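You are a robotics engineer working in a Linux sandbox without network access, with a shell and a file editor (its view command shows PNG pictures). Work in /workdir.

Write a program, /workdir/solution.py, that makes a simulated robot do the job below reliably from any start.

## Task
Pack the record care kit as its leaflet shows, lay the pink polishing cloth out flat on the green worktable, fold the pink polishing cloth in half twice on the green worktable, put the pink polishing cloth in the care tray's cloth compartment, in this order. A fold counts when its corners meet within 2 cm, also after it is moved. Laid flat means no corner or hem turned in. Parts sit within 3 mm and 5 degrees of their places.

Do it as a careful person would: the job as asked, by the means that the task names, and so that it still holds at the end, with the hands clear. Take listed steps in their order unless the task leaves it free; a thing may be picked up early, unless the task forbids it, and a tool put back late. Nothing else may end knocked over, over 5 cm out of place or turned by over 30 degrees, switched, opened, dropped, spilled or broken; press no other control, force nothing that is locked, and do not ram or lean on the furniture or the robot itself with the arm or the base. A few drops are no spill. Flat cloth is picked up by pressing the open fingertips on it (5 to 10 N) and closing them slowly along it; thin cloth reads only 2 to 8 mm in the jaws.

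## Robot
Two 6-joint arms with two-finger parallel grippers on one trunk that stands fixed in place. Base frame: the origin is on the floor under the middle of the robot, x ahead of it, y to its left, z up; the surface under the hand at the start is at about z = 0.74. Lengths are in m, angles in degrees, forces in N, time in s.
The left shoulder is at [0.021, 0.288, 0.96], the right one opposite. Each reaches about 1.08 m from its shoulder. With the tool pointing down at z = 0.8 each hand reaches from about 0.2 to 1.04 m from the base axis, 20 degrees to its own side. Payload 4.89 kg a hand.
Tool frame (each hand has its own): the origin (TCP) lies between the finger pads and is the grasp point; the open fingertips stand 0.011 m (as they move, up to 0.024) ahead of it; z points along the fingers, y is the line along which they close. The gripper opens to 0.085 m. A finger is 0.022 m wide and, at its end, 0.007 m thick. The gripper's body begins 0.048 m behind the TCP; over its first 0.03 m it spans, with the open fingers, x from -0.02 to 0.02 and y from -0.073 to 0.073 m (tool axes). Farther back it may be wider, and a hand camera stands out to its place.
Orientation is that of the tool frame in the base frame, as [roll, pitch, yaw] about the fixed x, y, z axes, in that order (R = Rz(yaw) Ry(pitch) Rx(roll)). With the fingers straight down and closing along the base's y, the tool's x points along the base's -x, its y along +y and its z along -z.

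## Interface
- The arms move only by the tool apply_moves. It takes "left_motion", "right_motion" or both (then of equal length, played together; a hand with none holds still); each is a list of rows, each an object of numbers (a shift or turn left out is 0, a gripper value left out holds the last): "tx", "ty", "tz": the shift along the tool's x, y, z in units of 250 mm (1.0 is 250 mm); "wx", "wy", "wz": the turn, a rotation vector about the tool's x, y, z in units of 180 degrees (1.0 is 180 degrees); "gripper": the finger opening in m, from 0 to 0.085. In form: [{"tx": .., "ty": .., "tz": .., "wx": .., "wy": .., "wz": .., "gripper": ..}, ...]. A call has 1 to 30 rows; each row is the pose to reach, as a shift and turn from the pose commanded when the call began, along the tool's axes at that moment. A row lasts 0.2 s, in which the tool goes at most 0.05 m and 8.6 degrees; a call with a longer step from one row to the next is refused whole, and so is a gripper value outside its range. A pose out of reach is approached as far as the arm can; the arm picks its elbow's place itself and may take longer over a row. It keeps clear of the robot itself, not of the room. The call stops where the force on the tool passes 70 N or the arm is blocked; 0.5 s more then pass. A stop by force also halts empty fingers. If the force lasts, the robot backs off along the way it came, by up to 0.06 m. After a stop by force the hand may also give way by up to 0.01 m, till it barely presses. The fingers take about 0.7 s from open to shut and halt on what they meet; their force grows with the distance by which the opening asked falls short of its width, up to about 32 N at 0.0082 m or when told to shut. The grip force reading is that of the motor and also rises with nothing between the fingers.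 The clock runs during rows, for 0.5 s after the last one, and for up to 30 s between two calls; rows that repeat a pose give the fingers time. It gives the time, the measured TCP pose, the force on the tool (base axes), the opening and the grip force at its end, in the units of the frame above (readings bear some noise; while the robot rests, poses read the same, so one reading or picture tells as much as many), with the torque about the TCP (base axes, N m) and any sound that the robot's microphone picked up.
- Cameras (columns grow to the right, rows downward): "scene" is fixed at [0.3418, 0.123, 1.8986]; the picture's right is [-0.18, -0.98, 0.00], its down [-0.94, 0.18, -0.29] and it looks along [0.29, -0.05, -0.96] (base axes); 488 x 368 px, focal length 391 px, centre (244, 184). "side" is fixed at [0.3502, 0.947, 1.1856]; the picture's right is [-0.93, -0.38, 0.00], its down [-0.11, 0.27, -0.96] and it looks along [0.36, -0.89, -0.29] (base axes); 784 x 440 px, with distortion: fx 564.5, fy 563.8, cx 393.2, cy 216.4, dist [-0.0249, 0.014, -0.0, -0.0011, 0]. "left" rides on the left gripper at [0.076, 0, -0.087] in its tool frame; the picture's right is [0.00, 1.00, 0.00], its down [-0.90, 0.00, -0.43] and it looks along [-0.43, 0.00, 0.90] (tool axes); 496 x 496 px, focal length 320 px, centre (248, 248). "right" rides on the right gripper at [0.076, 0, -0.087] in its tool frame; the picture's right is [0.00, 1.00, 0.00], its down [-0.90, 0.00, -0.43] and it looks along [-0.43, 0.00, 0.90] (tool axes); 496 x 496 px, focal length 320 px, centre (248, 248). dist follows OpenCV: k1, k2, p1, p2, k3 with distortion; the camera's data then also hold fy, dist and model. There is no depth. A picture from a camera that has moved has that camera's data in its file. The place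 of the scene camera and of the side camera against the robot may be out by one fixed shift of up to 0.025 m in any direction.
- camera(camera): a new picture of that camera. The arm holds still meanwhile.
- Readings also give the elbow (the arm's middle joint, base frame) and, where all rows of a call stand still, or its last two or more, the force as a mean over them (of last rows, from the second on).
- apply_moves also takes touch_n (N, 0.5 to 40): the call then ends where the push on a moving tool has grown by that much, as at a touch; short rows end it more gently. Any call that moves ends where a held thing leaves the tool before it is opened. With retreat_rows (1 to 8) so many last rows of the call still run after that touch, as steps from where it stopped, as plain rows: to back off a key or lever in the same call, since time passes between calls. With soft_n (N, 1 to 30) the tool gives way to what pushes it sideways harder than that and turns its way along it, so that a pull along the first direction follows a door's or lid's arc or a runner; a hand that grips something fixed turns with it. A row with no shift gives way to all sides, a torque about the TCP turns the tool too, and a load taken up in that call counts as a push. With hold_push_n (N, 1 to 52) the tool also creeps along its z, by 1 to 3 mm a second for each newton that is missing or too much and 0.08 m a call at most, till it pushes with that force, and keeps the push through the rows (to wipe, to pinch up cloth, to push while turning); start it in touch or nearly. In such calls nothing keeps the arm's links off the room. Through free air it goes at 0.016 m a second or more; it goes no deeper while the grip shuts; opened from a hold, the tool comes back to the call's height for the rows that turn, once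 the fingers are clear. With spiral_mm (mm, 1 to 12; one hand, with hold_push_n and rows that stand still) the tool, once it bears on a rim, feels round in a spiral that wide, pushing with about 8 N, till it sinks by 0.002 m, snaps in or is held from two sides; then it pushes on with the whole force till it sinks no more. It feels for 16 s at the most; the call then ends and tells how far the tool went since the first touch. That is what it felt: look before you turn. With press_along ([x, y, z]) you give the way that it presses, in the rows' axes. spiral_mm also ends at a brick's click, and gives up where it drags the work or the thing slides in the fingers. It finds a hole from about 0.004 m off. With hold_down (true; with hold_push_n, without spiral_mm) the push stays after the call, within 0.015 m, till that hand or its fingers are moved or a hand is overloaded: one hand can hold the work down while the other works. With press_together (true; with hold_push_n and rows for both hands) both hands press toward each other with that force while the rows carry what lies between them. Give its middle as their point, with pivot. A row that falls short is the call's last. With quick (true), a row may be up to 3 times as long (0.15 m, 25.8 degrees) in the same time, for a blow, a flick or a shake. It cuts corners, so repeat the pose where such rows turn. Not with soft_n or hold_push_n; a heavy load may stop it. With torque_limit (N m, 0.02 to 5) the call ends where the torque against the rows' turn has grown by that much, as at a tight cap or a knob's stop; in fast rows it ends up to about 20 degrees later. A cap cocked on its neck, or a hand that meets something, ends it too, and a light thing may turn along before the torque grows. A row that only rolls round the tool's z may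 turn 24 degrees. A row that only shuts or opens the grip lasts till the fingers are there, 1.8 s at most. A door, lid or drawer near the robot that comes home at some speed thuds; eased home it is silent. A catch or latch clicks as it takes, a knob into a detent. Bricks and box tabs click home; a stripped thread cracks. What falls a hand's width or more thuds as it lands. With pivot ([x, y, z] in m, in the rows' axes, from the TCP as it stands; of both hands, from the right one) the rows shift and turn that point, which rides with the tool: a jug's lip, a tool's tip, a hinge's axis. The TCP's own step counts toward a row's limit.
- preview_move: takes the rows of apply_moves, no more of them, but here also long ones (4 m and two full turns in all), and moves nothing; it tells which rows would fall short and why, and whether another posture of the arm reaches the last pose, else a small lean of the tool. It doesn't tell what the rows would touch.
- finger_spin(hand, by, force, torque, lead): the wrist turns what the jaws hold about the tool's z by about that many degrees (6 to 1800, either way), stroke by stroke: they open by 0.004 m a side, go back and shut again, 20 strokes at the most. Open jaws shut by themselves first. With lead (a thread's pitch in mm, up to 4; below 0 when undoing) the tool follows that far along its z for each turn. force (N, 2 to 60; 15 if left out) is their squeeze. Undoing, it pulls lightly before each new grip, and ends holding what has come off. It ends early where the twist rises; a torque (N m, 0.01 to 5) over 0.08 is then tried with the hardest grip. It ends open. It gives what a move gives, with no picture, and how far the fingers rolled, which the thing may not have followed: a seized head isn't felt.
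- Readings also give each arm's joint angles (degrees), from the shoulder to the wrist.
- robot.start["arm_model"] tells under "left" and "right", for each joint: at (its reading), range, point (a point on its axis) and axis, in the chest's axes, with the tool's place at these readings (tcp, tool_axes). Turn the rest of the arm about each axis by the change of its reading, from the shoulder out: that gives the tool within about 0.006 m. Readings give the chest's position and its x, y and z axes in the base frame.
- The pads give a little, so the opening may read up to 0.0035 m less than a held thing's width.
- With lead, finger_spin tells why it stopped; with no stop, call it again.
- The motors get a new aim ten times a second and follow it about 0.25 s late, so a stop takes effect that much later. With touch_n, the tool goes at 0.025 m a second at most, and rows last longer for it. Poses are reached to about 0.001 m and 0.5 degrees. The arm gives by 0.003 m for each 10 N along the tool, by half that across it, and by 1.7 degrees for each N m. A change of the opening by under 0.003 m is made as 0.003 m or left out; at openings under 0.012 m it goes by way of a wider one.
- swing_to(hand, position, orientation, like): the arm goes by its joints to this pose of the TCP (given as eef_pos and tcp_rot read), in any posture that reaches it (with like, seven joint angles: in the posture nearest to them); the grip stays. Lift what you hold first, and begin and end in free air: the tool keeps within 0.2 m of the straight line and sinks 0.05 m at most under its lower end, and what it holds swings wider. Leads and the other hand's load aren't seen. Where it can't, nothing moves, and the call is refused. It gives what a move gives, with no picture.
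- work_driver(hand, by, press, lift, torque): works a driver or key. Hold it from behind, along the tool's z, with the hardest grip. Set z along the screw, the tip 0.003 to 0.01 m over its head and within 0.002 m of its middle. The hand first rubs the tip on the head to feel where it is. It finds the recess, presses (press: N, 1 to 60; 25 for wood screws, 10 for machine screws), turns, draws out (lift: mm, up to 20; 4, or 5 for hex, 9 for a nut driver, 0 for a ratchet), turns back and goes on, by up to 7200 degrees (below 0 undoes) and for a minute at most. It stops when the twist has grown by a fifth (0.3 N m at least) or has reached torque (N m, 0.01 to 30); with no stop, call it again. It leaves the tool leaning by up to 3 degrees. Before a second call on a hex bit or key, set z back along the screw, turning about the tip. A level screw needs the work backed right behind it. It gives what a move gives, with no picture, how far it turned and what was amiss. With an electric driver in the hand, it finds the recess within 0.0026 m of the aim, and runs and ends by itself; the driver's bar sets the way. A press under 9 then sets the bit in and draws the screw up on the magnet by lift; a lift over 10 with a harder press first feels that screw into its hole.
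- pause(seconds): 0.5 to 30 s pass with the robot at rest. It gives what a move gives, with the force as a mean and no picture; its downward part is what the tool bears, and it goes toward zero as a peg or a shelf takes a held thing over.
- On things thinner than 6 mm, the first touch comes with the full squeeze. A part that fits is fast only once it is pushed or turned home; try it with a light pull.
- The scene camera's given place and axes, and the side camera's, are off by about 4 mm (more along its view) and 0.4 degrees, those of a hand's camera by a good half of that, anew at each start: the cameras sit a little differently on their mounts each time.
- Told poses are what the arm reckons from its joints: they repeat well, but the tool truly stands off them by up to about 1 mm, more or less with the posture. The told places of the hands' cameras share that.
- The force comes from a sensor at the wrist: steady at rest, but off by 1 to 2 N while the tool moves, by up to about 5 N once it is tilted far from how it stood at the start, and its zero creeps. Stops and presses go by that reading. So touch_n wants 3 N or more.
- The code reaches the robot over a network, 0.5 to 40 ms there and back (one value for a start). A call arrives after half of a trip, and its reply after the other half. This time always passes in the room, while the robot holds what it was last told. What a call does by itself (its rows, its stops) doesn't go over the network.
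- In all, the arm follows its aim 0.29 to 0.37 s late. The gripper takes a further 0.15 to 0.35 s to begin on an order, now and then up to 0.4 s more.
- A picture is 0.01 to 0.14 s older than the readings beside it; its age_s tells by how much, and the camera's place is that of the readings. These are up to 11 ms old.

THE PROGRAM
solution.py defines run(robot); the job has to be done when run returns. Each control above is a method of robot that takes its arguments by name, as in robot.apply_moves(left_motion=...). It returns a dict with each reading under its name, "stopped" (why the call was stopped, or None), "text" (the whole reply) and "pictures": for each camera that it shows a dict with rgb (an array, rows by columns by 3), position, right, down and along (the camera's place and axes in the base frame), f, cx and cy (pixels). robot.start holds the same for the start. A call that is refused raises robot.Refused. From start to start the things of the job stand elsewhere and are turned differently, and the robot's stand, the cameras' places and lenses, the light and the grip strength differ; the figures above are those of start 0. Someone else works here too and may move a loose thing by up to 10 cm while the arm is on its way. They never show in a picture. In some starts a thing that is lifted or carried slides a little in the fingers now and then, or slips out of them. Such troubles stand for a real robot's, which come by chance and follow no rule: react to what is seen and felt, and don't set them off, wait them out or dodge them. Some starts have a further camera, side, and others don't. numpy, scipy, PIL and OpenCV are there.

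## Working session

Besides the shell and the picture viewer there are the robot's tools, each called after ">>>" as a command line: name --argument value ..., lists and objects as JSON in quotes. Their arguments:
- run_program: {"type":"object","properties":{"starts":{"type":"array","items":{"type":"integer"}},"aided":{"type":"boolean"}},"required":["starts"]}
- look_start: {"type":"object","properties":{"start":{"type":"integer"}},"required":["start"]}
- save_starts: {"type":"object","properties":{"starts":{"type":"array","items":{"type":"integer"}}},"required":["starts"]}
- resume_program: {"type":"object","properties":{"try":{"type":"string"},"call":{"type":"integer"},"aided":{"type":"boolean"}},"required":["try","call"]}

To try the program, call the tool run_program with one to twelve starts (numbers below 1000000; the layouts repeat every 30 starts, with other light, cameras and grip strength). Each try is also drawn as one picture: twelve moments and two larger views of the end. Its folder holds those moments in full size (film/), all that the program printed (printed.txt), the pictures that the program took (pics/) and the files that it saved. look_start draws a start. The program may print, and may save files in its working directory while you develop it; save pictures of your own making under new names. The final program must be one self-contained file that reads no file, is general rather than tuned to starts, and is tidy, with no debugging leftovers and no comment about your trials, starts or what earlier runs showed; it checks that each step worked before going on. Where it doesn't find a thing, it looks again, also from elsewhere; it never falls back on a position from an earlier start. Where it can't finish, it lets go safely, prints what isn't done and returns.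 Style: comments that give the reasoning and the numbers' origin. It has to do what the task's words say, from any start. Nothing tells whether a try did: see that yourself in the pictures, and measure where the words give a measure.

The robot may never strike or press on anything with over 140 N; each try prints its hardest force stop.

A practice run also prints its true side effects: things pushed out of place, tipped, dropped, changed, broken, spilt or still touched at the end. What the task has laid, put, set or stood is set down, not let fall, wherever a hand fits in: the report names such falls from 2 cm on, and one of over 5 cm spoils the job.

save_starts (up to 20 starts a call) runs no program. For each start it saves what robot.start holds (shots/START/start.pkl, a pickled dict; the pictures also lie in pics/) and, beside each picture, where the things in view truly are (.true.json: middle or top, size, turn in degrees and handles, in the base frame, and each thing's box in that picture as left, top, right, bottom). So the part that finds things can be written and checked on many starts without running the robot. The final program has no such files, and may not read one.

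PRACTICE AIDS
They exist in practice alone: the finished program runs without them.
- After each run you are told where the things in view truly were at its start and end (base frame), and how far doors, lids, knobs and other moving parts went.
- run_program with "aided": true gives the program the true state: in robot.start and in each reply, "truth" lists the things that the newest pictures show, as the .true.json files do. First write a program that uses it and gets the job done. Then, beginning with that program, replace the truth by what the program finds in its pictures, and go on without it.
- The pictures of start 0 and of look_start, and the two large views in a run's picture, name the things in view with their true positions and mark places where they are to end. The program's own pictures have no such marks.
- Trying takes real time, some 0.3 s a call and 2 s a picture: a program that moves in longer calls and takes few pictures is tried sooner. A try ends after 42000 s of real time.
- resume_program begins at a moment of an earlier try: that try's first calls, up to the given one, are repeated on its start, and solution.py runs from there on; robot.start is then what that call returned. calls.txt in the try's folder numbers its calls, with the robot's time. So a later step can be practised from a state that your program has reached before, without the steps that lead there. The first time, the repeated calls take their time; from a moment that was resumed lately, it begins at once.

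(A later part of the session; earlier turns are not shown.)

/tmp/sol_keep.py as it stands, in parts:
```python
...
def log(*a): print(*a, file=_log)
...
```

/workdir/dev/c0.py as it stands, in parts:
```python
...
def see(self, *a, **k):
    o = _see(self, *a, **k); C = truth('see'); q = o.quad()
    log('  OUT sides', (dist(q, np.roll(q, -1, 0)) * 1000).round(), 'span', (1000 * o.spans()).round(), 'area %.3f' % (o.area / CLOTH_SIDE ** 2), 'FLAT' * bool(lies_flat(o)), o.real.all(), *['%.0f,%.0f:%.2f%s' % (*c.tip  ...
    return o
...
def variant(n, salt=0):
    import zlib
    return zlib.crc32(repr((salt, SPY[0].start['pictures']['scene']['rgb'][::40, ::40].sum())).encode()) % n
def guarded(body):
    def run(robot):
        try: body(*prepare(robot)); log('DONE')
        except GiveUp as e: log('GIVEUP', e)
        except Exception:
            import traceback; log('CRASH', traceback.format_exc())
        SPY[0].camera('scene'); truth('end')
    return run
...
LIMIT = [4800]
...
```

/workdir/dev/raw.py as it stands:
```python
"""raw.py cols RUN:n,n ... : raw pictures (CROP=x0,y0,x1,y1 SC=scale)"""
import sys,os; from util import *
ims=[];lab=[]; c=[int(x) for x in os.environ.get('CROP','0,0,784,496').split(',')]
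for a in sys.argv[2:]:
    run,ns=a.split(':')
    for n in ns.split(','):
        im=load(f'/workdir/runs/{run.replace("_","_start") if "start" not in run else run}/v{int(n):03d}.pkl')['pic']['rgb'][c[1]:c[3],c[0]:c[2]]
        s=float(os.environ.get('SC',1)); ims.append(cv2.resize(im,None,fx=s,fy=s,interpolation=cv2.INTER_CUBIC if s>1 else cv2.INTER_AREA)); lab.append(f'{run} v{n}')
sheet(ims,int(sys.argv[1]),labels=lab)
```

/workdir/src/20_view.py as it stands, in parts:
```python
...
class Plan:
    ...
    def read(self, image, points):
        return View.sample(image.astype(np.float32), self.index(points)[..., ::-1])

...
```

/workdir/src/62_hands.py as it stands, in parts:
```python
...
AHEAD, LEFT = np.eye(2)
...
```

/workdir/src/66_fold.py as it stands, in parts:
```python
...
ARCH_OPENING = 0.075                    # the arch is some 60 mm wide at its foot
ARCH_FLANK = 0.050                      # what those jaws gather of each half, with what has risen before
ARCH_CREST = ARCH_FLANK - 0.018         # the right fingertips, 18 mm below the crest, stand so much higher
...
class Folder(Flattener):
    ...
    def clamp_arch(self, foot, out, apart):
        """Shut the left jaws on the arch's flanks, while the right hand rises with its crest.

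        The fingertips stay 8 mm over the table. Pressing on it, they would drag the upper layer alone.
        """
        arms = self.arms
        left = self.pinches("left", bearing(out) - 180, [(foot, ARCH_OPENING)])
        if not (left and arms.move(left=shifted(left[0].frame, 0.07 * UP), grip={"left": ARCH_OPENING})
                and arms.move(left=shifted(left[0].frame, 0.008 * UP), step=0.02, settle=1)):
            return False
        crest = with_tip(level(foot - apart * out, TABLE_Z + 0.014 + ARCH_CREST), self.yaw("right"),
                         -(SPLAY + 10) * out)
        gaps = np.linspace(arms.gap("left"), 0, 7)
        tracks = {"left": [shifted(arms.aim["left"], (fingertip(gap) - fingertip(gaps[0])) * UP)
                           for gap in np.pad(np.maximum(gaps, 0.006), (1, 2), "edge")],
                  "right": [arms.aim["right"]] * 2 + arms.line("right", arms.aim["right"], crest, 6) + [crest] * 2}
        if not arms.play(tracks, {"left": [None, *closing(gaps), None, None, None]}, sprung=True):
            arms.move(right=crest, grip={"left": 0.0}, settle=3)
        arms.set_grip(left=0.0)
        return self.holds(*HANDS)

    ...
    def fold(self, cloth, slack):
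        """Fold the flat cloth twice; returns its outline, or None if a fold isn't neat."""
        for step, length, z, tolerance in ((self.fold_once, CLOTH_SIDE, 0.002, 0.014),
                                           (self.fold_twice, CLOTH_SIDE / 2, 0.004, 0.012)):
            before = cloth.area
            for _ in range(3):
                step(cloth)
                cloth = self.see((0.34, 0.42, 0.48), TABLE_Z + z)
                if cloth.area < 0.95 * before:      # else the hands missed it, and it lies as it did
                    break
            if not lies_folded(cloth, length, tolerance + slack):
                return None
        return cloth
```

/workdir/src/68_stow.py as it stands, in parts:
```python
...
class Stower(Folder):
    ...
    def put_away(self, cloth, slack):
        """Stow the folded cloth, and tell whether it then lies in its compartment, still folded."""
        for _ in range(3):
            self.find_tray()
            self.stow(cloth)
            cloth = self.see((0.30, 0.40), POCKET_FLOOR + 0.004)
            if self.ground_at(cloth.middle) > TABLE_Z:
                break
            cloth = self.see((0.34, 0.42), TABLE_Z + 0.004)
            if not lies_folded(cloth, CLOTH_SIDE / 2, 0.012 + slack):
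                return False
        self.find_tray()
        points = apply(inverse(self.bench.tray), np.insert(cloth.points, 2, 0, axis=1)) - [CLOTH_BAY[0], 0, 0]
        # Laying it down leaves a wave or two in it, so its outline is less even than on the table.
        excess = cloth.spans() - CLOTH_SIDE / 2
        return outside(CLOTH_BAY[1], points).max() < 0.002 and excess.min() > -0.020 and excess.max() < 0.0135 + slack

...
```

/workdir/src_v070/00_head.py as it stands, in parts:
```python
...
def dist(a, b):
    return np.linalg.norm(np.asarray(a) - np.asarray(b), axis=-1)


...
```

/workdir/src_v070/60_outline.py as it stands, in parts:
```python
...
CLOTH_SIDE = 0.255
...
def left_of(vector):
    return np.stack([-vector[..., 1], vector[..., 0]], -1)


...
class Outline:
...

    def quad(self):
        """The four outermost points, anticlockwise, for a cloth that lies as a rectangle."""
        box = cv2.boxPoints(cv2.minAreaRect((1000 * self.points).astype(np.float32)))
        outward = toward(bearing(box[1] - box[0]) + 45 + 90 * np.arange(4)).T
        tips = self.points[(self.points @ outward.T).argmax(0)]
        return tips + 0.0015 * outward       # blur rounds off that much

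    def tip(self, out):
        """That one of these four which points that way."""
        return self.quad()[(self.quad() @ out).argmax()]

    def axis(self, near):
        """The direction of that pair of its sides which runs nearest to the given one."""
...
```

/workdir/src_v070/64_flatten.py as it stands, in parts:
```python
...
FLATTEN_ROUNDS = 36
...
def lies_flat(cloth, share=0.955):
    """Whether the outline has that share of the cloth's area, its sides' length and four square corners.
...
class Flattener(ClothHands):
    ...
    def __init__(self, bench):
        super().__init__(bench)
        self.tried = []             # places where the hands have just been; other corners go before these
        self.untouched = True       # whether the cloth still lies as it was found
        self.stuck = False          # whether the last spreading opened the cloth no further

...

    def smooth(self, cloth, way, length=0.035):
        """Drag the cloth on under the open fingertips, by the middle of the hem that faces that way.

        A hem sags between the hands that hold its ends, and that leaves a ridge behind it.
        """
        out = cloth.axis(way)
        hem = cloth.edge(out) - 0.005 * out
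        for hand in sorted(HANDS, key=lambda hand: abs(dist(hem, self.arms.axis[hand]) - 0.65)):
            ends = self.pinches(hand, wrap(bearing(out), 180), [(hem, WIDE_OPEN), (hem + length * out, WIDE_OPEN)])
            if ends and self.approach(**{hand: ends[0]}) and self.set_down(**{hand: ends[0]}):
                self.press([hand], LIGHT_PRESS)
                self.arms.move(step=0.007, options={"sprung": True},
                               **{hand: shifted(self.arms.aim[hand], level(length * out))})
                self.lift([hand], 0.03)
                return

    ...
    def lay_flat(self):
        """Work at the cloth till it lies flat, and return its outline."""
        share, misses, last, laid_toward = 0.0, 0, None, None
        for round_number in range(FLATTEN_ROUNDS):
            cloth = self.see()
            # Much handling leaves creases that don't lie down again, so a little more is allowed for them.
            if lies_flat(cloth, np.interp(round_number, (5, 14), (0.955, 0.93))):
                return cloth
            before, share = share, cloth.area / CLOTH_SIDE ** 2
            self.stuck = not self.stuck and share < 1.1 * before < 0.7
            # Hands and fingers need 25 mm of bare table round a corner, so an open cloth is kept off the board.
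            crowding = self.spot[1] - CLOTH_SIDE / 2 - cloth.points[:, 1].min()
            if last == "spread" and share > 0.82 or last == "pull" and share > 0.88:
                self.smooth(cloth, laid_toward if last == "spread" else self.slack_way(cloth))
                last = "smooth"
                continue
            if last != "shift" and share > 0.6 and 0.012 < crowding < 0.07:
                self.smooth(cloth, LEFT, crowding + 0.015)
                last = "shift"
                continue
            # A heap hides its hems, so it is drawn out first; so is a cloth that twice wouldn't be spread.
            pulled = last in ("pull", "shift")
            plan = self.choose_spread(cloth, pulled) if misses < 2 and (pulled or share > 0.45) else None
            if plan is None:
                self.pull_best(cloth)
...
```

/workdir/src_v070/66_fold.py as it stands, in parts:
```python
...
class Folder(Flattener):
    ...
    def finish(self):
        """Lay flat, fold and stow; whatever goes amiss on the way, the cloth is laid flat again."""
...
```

```bash
cd /workdir; for n in 068 069 070; do for r in runs/$n*; do echo "${r##*/} $(grep -E '^R ' $r/log.txt | sed 's/^R / /; s/   */ /g' | tr '\n' ';' | cut -c1-420)"; done; done
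```

```text
068_start110  strip far -7 -3 near -3 -1 z 5 1 4 5 top 12 ord 0123; arch v22 s66 depth9 drag40 lean 10; raised out -14 -15 -30 -30 al -14 -4 4 8 gaps 85.1 2.4; seen 5 -1 128 | -9 -6 119 open 85 s 55; down True; closed None 5.3; clamped out 1 -4 -19 -15 al -59 -37 37 47 gaps 4.9 2.4; plumb | al 6 -43 -34 lat -5 -24 -10 dz -10 -10 -1 top 141 | err 53 ; hang | al -20 -42 -32 lat -20 -3 8 dz -22 -22 -8 top 137 | err 47 ; laid | al 17
068_start123  strip far -5 -1 near -3 -1 z 3 1 3 4 top 11 ord 0123; arch v22 s66 depth9 drag40 lean 20; raised out -19 -18 -30 -29 al -19 -9 6 6 gaps 84.8 3.2; seen 13 3 129 | -2 -1 118 open 85 s 56; down True; closed None 4.0; clamped out -12 -17 -12 -8 al -57 -39 36 46 gaps 4.0 3.2; plumb | al 5 -42 -38 lat -16 -12 1 dz -8 -8 1 top 141 | err 48 ; hang | al -34 -42 -37 lat -17 -8 3 dz -17 -17 -4 top 137 | err 46 ; laid | al 15 9
068_start124  strip far -8 -3 near -8 -1 z 8 2 1 2 top 12 ord 0123; arch v22 s52 depth9 drag40 lean 20; raised out -10 -8 -36 -35 al -16 -16 7 8 gaps 85.2 2.8; seen 10 3 128 | -6 -1 115 open 72 s 52; down True; closed None 4.4; clamped out -3 -4 -27 -23 al -54 -50 37 44 gaps 4.0 2.8; plumb | al -11 -40 -24 lat -24 -43 -26 dz -13 -16 0 top 142 | err 60 ; hang | al -12 -41 -29 lat -22 -37 -20 dz -19 -27 -8 top 139 | err 62 ; laid |
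068_start126  strip far -1 0 near -0 -1 z 3 1 1 3 top 6 ord 1230; arch v10 s52 depth2 drag40 lean 10; raised out -17 -17 -18 -19 al -10 -8 8 7 gaps 84.8 3.1; seen 2 -0 130 | -8 -0 121 open 80 s 52; down True; closed None 4.8; clamped out -4 -3 0 -1 al -51 -49 53 53 gaps 3.9 3.1; plumb | al -8 -15 -19 lat 0 -1 -0 dz -3 -3 0 top 141 | err 19 ; hang | al -6 -11 -17 lat 2 -2 -4 dz -4 -9 -9 top 138 | err 19 ; laid | al 1 -0 -9 lat 2 -
068_start140  strip far -8 -3 near -2 -1 z 3 1 2 4 top 14 ord 0123; arch v10 s66 depth2 drag90 lean 20; raised out -12 -10 -17 -17 al -13 -12 13 15 gaps 85.3 3.6; seen 2 -2 131 | -10 -1 117 open 85 s 60; down True; closed None 4.3; clamped out -1 -2 -5 -5 al -54 -48 48 52 gaps 3.6 3.6; plumb | al -24 -52 -47 lat -7 -18 -5 dz -2 -5 1 top 142 | err 55 ; hang | al -12 -51 -40 lat -2 -12 1 dz -3 -17 -10 top 137 | err 55 ; laid | al 0
068_start351  strip far -3 -3 near -1 -2 z 2 1 5 7 top 11 ord 0123; arch v10 s66 depth9 drag40 lean 10; raised out -16 -13 -20 -19 al -11 -11 6 7 gaps 85.3 3.2; seen 10 -0 128 | 1 -1 119 open 85 s 55; down True; closed None 12.5; clamped out -4 -2 -3 -3 al -50 -48 44 48 gaps 12.0 3.2; plumb | al -2 -34 -31 lat 1 -11 3 dz -1 -3 4 top 140 | err 36 ; hang | al -0 -35 -30 lat 3 -7 8 dz -2 -11 0 top 137 | err 37 ; laid | al -1 16 -3 l
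068_start421  strip far -3 -3 near -1 -2 z 3 1 1 2 top 14 ord 0123; arch v10 s66 depth9 drag40 lean 20; raised out -14 -10 -16 -16 al -14 -12 10 12 gaps 85.1 3.0; seen 11 -2 127 | 0 -4 115 open 85 s 58; down True; closed None 4.6; clamped out -6 -7 -2 -2 al -50 -41 47 53 gaps 4.6 3.0; plumb | al 12 -34 -27 lat -16 -16 -4 dz -4 -4 1 top 141 | err 46 ; hang | al -2 -46 -34 lat -16 -12 0 dz -16 -16 -6 top 137 | err 50 ; laid | al 13
068_start451  strip far -2 -3 near -0 -1 z 3 1 2 4 top 14 ord 0123; arch v10 s66 depth9 drag40 lean 20; raised out -13 -12 -16 -15 al -13 -10 9 11 gaps 85.2 3.2; seen 7 3 131 | -3 1 120 open 85 s 58; down True; closed None 6.8; clamped out 0 -1 -3 -3 al -53 -45 44 49 gaps 4.1 3.2; plumb | al 11 -37 -34 lat -21 -14 -2 dz -6 -4 0 top 141 | err 49 ; hang | al -17 -38 -27 lat -13 -8 2 dz -16 -15 -5 top 136 | err 42 ; laid | al 14 -9 
068_start883  strip far -13 -4 near -7 -2 z 4 2 1 2 top 12 ord 0123; arch v22 s52 depth2 drag90 lean 20; raised out -15 -13 -32 -30 al -12 -6 6 6 gaps 85.0 3.1; seen 4 -1 130 | -8 -4 121 open 79 s 52; down True; closed None 10.1; clamped out -5 -4 -8 -7 al -46 -36 42 48 gaps 3.9 3.1; plumb | al -10 -32 -25 lat 2 2 15 dz 0 0 10 top 141 | err 33 ; hang | al -12 -30 -27 lat 1 7 16 dz -2 -9 6 top 138 | err 32 ; laid | al 1 1 -18 lat 
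068_start913  strip far -11 -3 near -5 -2 z 4 2 1 2 top 11 ord 0123; arch v22 s66 depth9 drag40 lean 10; raised out -16 -14 -33 -31 al -9 -7 5 5 gaps 85.3 3.6; seen 8 1 133 | -1 -2 125 open 85 s 53; down True; closed None 4.8; clamped out -5 -5 -9 -7 al -52 -48 45 52 gaps 4.1 3.6; plumb | al -18 -54 -49 lat -1 -14 -2 dz -1 -11 1 top 141 | err 57 ; hang | al -32 -50 -51 lat 0 -6 1 dz -10 -25 -10 top 137 | err 57 ; laid | al -3 9 -
068_start94  strip far -8 -3 near -5 0 z 7 3 1 3 top 12 ord 0123; arch v10 s66 depth9 drag90 lean 20; raised out -13 -11 -15 -14 al -16 -15 13 13 gaps 85.2 3.6; seen 6 2 130 | -4 0 116 open 85 s 60; down True; closed None 9.3; clamped out -4 -4 -4 -6 al -55 -51 55 58 gaps 4.5 3.6; plumb | al -13 -37 -35 lat -1 2 3 dz -1 -5 3 top 141 | err 37 ; hang | al -8 -18 -21 lat -2 1 1 dz -4 -13 -4 top 137 | err 22 ; laid | al 1 2 -8 lat -
068_start96  strip far -7 1 near -3 -3 z 2 1 1 4 top 13 ord 0123; arch v10 s66 depth2 drag90 lean 20; raised out -15 -14 -20 -19 al -14 -10 10 11 gaps 85.3 3.6; seen 2 2 129 | -9 0 117 open 85 s 58; down True; closed None 7.1; clamped out -5 -5 -4 -1 al -54 -47 44 53 gaps 4.1 3.6; plumb | al -2 -36 -27 lat 1 -21 0 dz -2 -3 4 top 142 | err 42 ; hang | al -1 -39 -27 lat 1 -13 1 dz -2 -13 -3 top 137 | err 43 ; laid | al -1 10 -10 l
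069_start110  offsets {'left': 0.0, 'right': 0.004};
069_start123  offsets {'left': 0.0, 'right': 0.004};
069_start124  offsets {'left': 0.0, 'right': 0.007};
069_start126  offsets {'left': 0.0, 'right': 0.004};
069_start140  offsets {'left': 0.0, 'right': 0.004};
069_start351  offsets {'left': 0.004, 'right': 0.005};
069_start421  offsets {'left': 0.0, 'right': 0.007};
069_start451  offsets {'left': 0.0, 'right': 0.004};
069_start883  offsets {'left': 0.004, 'right': 0.005};
069_start913  offsets {'left': 0.0, 'right': 0.007};
069_start94  offsets {'left': 0.0, 'right': 0.007};
069_start96  offsets {'left': 0.004, 'right': 0.005};
070_start110  strip far -5 1 near -4 -2 z 10 1 3 4 top 13 ord 0123; arch force 0 over 0 stow (0.014, 0.05) spans [136. 263.]; raised out -15 -13 -12 -13 al -18 -17 21 20 gaps 85.1 3.2; seen -1 -2 129 | -12 -4 106 open 75 s 56; closed None 4.9 F -0; clamped out -8 -6 -0 -5 al -52 -49 51 51 gaps 4.9 3.2; s 49; plumb | al -11 -18 -24 lat -3 1 5 dz -6 -5 3 top 143 | err 25 ; laid | al 2 1 -18 lat -3 -0 6 dz -13 -15 -14 top 50 | err 2
070_start123  strip far -4 -1 near -2 -1 z 3 1 4 5 top 10 ord 0123; arch force 0 over 0 stow (0.006, 0.04) spans [132. 260.]; raised out -16 -15 -17 -16 al -19 -17 18 18 gaps 85.1 3.2; seen 6 4 129 | -6 3 110 open 75 s 56; closed None 4.5 F 2; clamped out -8 -7 -5 -7 al -54 -51 56 60 gaps 4.5 3.2; s 54; plumb | al 0 -16 -27 lat -7 -2 3 dz -5 -5 7 top 144 | err 32 ; laid | al 3 1 -10 lat -7 -2 1 dz -2 -6 -6 top 53 | err 16 ; free 
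070_start124  strip far 5 4 near 3 -2 z 3 1 1 2 top 10 ord 1230; arch force 0 over 1 stow (0.006, 0.04) spans [133. 260.]; raised out -17 -17 -18 -20 al -16 -15 14 16 gaps 85.2 3.6; seen 5 2 126 | -8 2 111 open 75 s 56; closed None 4.4 F 0; clamped out -2 -1 -7 -8 al -55 -54 47 50 gaps 4.4 3.6; s 49; plumb | al -7 -17 -17 lat -0 -1 2 dz -10 -7 -3 top 142 | err 18 ; laid | al 9 3 -2 lat -1 -3 1 dz -2 -4 -4 top 49 | err 11 ; free |
070_start126  strip far 5 3 near 1 -0 z 3 1 1 3 top 5 ord 1230; arch force 0 over 1 stow (0.014, 0.05) spans [132. 261.]; raised out -17 -17 -21 -22 al -16 -16 12 13 gaps 85.1 3.1; seen 3 -1 130 | -11 -1 115 open 75 s 56; closed None 3.9 F -1; clamped out -7 -6 -8 -10 al -52 -52 48 49 gaps 3.9 3.1; s 48; plumb | al -11 -22 -24 lat 1 -7 2 dz -10 -10 -4 top 143 | err 25 ; laid | al 9 9 -1 lat 2 -8 -1 dz -5 -5 -5 top 48 | err 13 ; f
070_start140  strip far -5 -1 near -2 -1 z 3 1 4 7 top 12 ord 0123; arch force 20 over 0 stow (0.014, 0.05) spans [133. 262.]; raised out -12 -11 -17 -17 al -9 -9 10 11 gaps 85.3 4.1; seen 2 -2 131 | -7 -2 121 open 77 s 52; closed None 5.6 F 18; clamped out -0 -1 -1 -0 al -48 -46 46 54 gaps 4.8 4.1; plumb | al -13 -42 -38 lat -6 -21 -5 dz -3 -11 -1 top 141 | err 48 ; laid | al -0 14 -4 lat -4 -16 -3 dz -2 -3 -3 top 50 | err 22 ; 
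070_start351  strip far -1 -2 near 1 -1 z 3 1 1 3 top 12 ord 0123; arch force 20 over 0 stow (0.006, 0.04) spans [134. 261.]; raised out -16 -14 -17 -17 al -9 -10 7 8 gaps 85.3 3.2; seen 4 1 126 | -4 0 118 open 80 s 52; closed None 12.5 F 28; clamped out -0 -1 2 1 al -53 -51 52 52 gaps 4.5 3.2; plumb | al -0 -20 -22 lat -2 -3 -1 dz -3 -3 0 top 141 | err 22 ; laid | al 0 -2 -10 lat -2 -4 -0 dz -2 -3 -3 top 49 | err 11 ; free | al 
070_start421  strip far -4 -2 near 1 -1 z 3 1 5 7 top 15 ord 0123; arch force 0 over 0 stow (0.006, 0.04) spans [135. 260.]; raised out -15 -13 -16 -16 al -18 -17 16 18 gaps 85.1 3.0; seen 4 -4 128 | -9 -4 111 open 75 s 56; closed None 4.2 F 0; clamped out -6 -5 -2 -3 al -51 -48 52 54 gaps 4.2 3.0; s 49; plumb | al -0 -14 -32 lat -6 0 5 dz -3 -3 5 top 142 | err 34 ; laid | al 4 -0 -12 lat -7 -6 -3 dz -1 -4 -4 top 50 | err 17 ; fr
070_start451  strip far -4 -2 near 0 0 z 3 2 1 3 top 13 ord 0123; arch force 20 over 0 stow (0.014, 0.05) spans [135. 262.]; raised out -14 -12 -17 -17 al -12 -11 9 10 gaps 84.8 3.6; seen 2 3 131 | -8 3 120 open 74 s 52; closed None 6.0 F 23; clamped out -1 1 -1 2 al -51 -49 47 53 gaps 4.4 3.6; plumb | al -1 -28 -29 lat -4 -14 -3 dz -1 -9 1 top 141 | err 33 ; laid | al -0 9 -7 lat -2 -17 -6 dz -2 -4 -8 top 50 | err 20 ; free | al
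070_start883  strip far -12 -3 near -7 -1 z 4 2 1 2 top 11 ord 0123; arch force 0 over 0 stow (0.006, 0.04) spans [132. 263.]; raised out -14 -12 -18 -17 al -18 -18 18 17 gaps 85.0 3.1; seen 4 -1 130 | -8 -1 112 open 75 s 56; closed None 3.9 F 0; clamped out -4 -9 -4 -5 al -54 -45 54 55 gaps 3.9 3.1; s 51; plumb | al -12 -22 -26 lat -13 -7 -1 dz -5 -10 0 top 142 | err 26 ; laid | al 5 5 -8 lat -15 -10 -6 dz -2 -4 -5 top 51 | err 
070_start913  strip far -12 -3 near -5 -2 z 4 2 1 2 top 12 ord 0123; arch force 20 over 0 stow (0.014, 0.05) spans [132. 262.]; raised out -14 -12 -17 -17 al -11 -9 11 12 gaps 85.3 3.2; seen 2 0 133 | -8 1 122 open 74 s 52; closed None 4.3 F 19; clamped out 0 -2 -1 2 al -49 -43 48 56 gaps 4.1 3.2; plumb | al -15 -46 -40 lat -3 -18 1 dz 0 -11 2 top 141 | err 51 ; laid | al 1 13 -6 lat -5 -16 -4 dz -4 -7 -7 top 51 | err 22 ; free |
070_start94  strip far 3 2 near -1 -2 z 3 1 1 2 top 8 ord 1230; arch force 0 over 0 stow (0.006, 0.04) spans [132. 260.]; raised out -18 -18 -21 -21 al -16 -16 12 12 gaps 85.2 3.3; seen 0 2 127 | -12 -1 113 open 75 s 56; closed None 3.9 F 0; clamped out -5 -4 -8 -8 al -56 -56 47 47 gaps 3.9 3.3; s 49; plumb | al 1 -17 -20 lat 4 2 2 dz -6 -8 -4 top 141 | err 21 ; laid | al 7 6 -3 lat 0 -6 -2 dz -2 -5 -5 top 48 | err 11 ; free | a
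070_start96  strip far 3 -3 near 2 0 z 3 1 1 5 top 8 ord 1230; arch force 20 over 0 stow (0.014, 0.05) spans [136. 261.]; raised out -19 -18 -18 -19 al -6 -7 6 7 gaps 84.8 3.6; seen 3 0 131 | -8 -0 124 open 83 s 52; closed None 44.0 F 14; clamped out -7 -5 -4 -4 al -42 -40 49 49 gaps 12.5 3.6; plumb | al 13 -20 -27 lat -13 4 6 dz -8 -4 -1 top 141 | err 45 ; laid | al 12 -1 -4 lat -11 -4 -2 dz 0 -1 -2 top 51 | err 19 ; free | al 
```

```bash
cd /workdir/dev; SC=1 python raw.py 3 071_960:45 071_970:62 071_977:40 071_982:37 071_985:29 071_972:32
```

```text
(no output)
```

View /tmp/m.png

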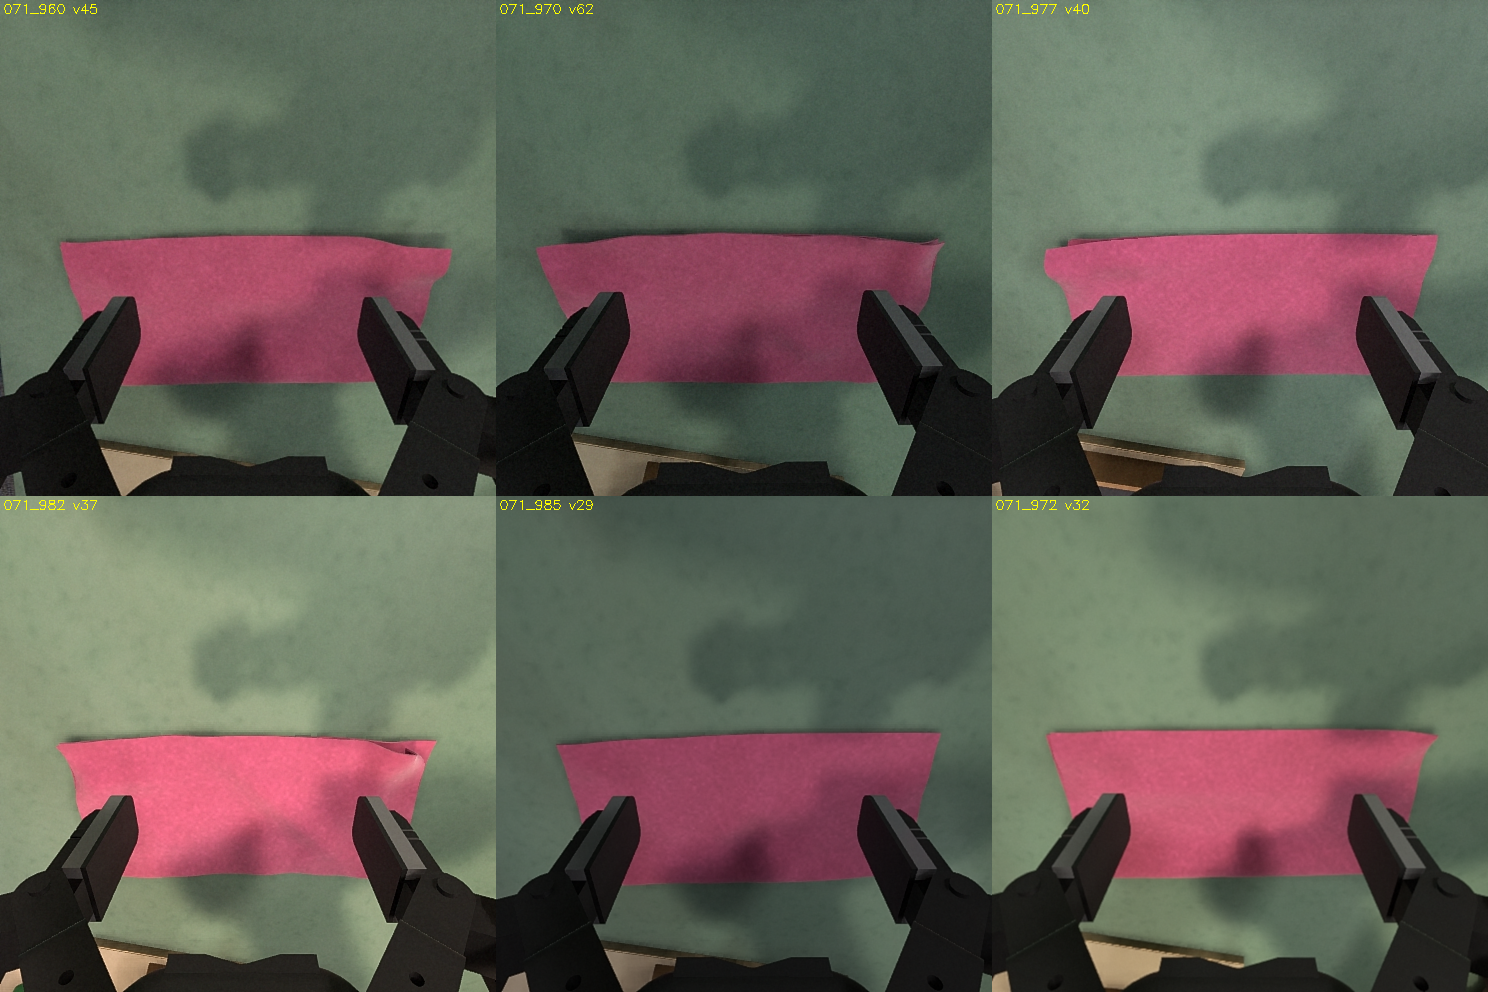

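```bash
cd /workdir; cp -r src src_v071; python - <<'E'
import re
def sub(f,a,b,n=1):
    s=open(f).read(); assert s.count(a)>=1,(f,a); open(f,'w').write(s.replace(a,b) if n==0 else s.replace(a,b,n))
sub('src/60_outline.py','''    def quad(self):
        """The four outermost points, anticlockwise, for a cloth that lies as a rectangle."""
        box = cv2.boxPoints(cv2.minAreaRect((1000 * self.points).astype(np.float32)))
        outward''','''    def box(self):
        """The corners of the smallest rectangle round it."""
        return cv2.boxPoints(cv2.minAreaRect((1000 * self.points).astype(np.float32))) / 1000

    def quad(self):
        """The four outermost points, anticlockwise, for a cloth that lies as a rectangle."""
        box = self.box()
        outward''')
sub('src/60_outline.py','''    def tip(self, out):
        """That one of these four which points that way."""
        return self.quad()[(self.quad() @ out).argmax()]

''','')
sub('src/64_flatten.py','''    def smooth(self, cloth, way, length=0.035):''','''    def trailing_way(self, cloth, way):
        """That way or its opposite, whichever makes the least complete corner trail, so that it unrolls."""
        worst = max(cloth.box(), key=lambda corner: dist(cloth.points, corner).min())
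        return way * np.sign(way @ (cloth.middle - worst))

    def smooth(self, cloth, way, length=0.035):''')
sub('src/64_flatten.py','''        share, misses, last, laid_toward = 0.0, 0, None, None
        for round_number in range(FLATTEN_ROUNDS):
            cloth = self.see()
            # Much handling leaves creases that don't lie down again, so a little more is allowed for them.
            if lies_flat(cloth, np.interp(round_number, (5, 14), (0.955, 0.93))):
                return cloth
''','''        share, misses, last, laid_toward, drags = 0.0, 0, None, None, []
        for round_number in self.rounds:
            cloth = self.see()
            # Much handling leaves creases that don't lie down again, so a little more is allowed for them.
            if lies_flat(cloth, np.interp(round_number, (7, 18), (0.955, 0.935))):
                return cloth
''')
sub('src/64_flatten.py','''                last = "smooth"
                continue
''','''                last, drags = "smooth", [AHEAD, LEFT]
                continue
            # Each pinch creases a corner and a drag does not, so drags are tried before another spreading.
            if last == "smooth" and drags and share > 0.91:
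                self.smooth(cloth, self.trailing_way(cloth, drags.pop(0)), 0.045)
                continue
''')
sub('src/64_flatten.py','''        self.tried = []   ''','''        self.rounds = iter(range(FLATTEN_ROUNDS))
        self.tried = []   ''')
sub('src/66_fold.py','''[(foot, ARCH_OPENING)])''','''[(foot, ARCH_OPENING)], -ARCH_TILT * left_of(out))''')
sub('src/66_fold.py','''ARCH_FLANK = 0.050 ''','''ARCH_TILT = 3.0                         # the jaws' tilt; it leaves 3 mm more to the half that will lie underneath
ARCH_FLANK = 0.050 ''')
sub('src/66_fold.py','''(self.fold_twice, CLOTH_SIDE / 2, 0.004, 0.012))''','''(self.fold_twice, CLOTH_SIDE / 2, 0.004, 0.015))''')
sub('src/68_stow.py','0.012 + slack','0.015 + slack')
sub('src/68_stow.py','0.0135 + slack','0.016 + slack')
E
cat > dev/n3.py <<'E'
LIMIT[0] = 800
def body(r, f):
    global ARCH_TILT
    ARCH_TILT = [2.5, 5.5][variant(2, 1)]; log('R tilt', ARCH_TILT)
    f.finish()
run = guarded(body)
E
cat dev/build.sh; dev/build.sh dev/c0.py dev/n1.py dev/n3.py; python dev/mock2.py 3 2>&1 | tail -5; tail -5 /tmp/mock/log.txt | cut -c1-200
```

```text
#!/bin/bash
cd /workdir; cat $(ls src/*.py | grep -v 90_run) dev/shim.py dev/trace.py "$@" > solution.py
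3 sim time 204 max stretch 0.964
min stretch 0.23 least hand distance 0.017
< put_away 0 -> True
R put_away True
DONE
 [154] pic v028 scene 
CLOTH end 738,530,1 739,445,1 821,360,1 644,418,1 open 0.32 top 61 d 85 118 186 146 x 189 99
```

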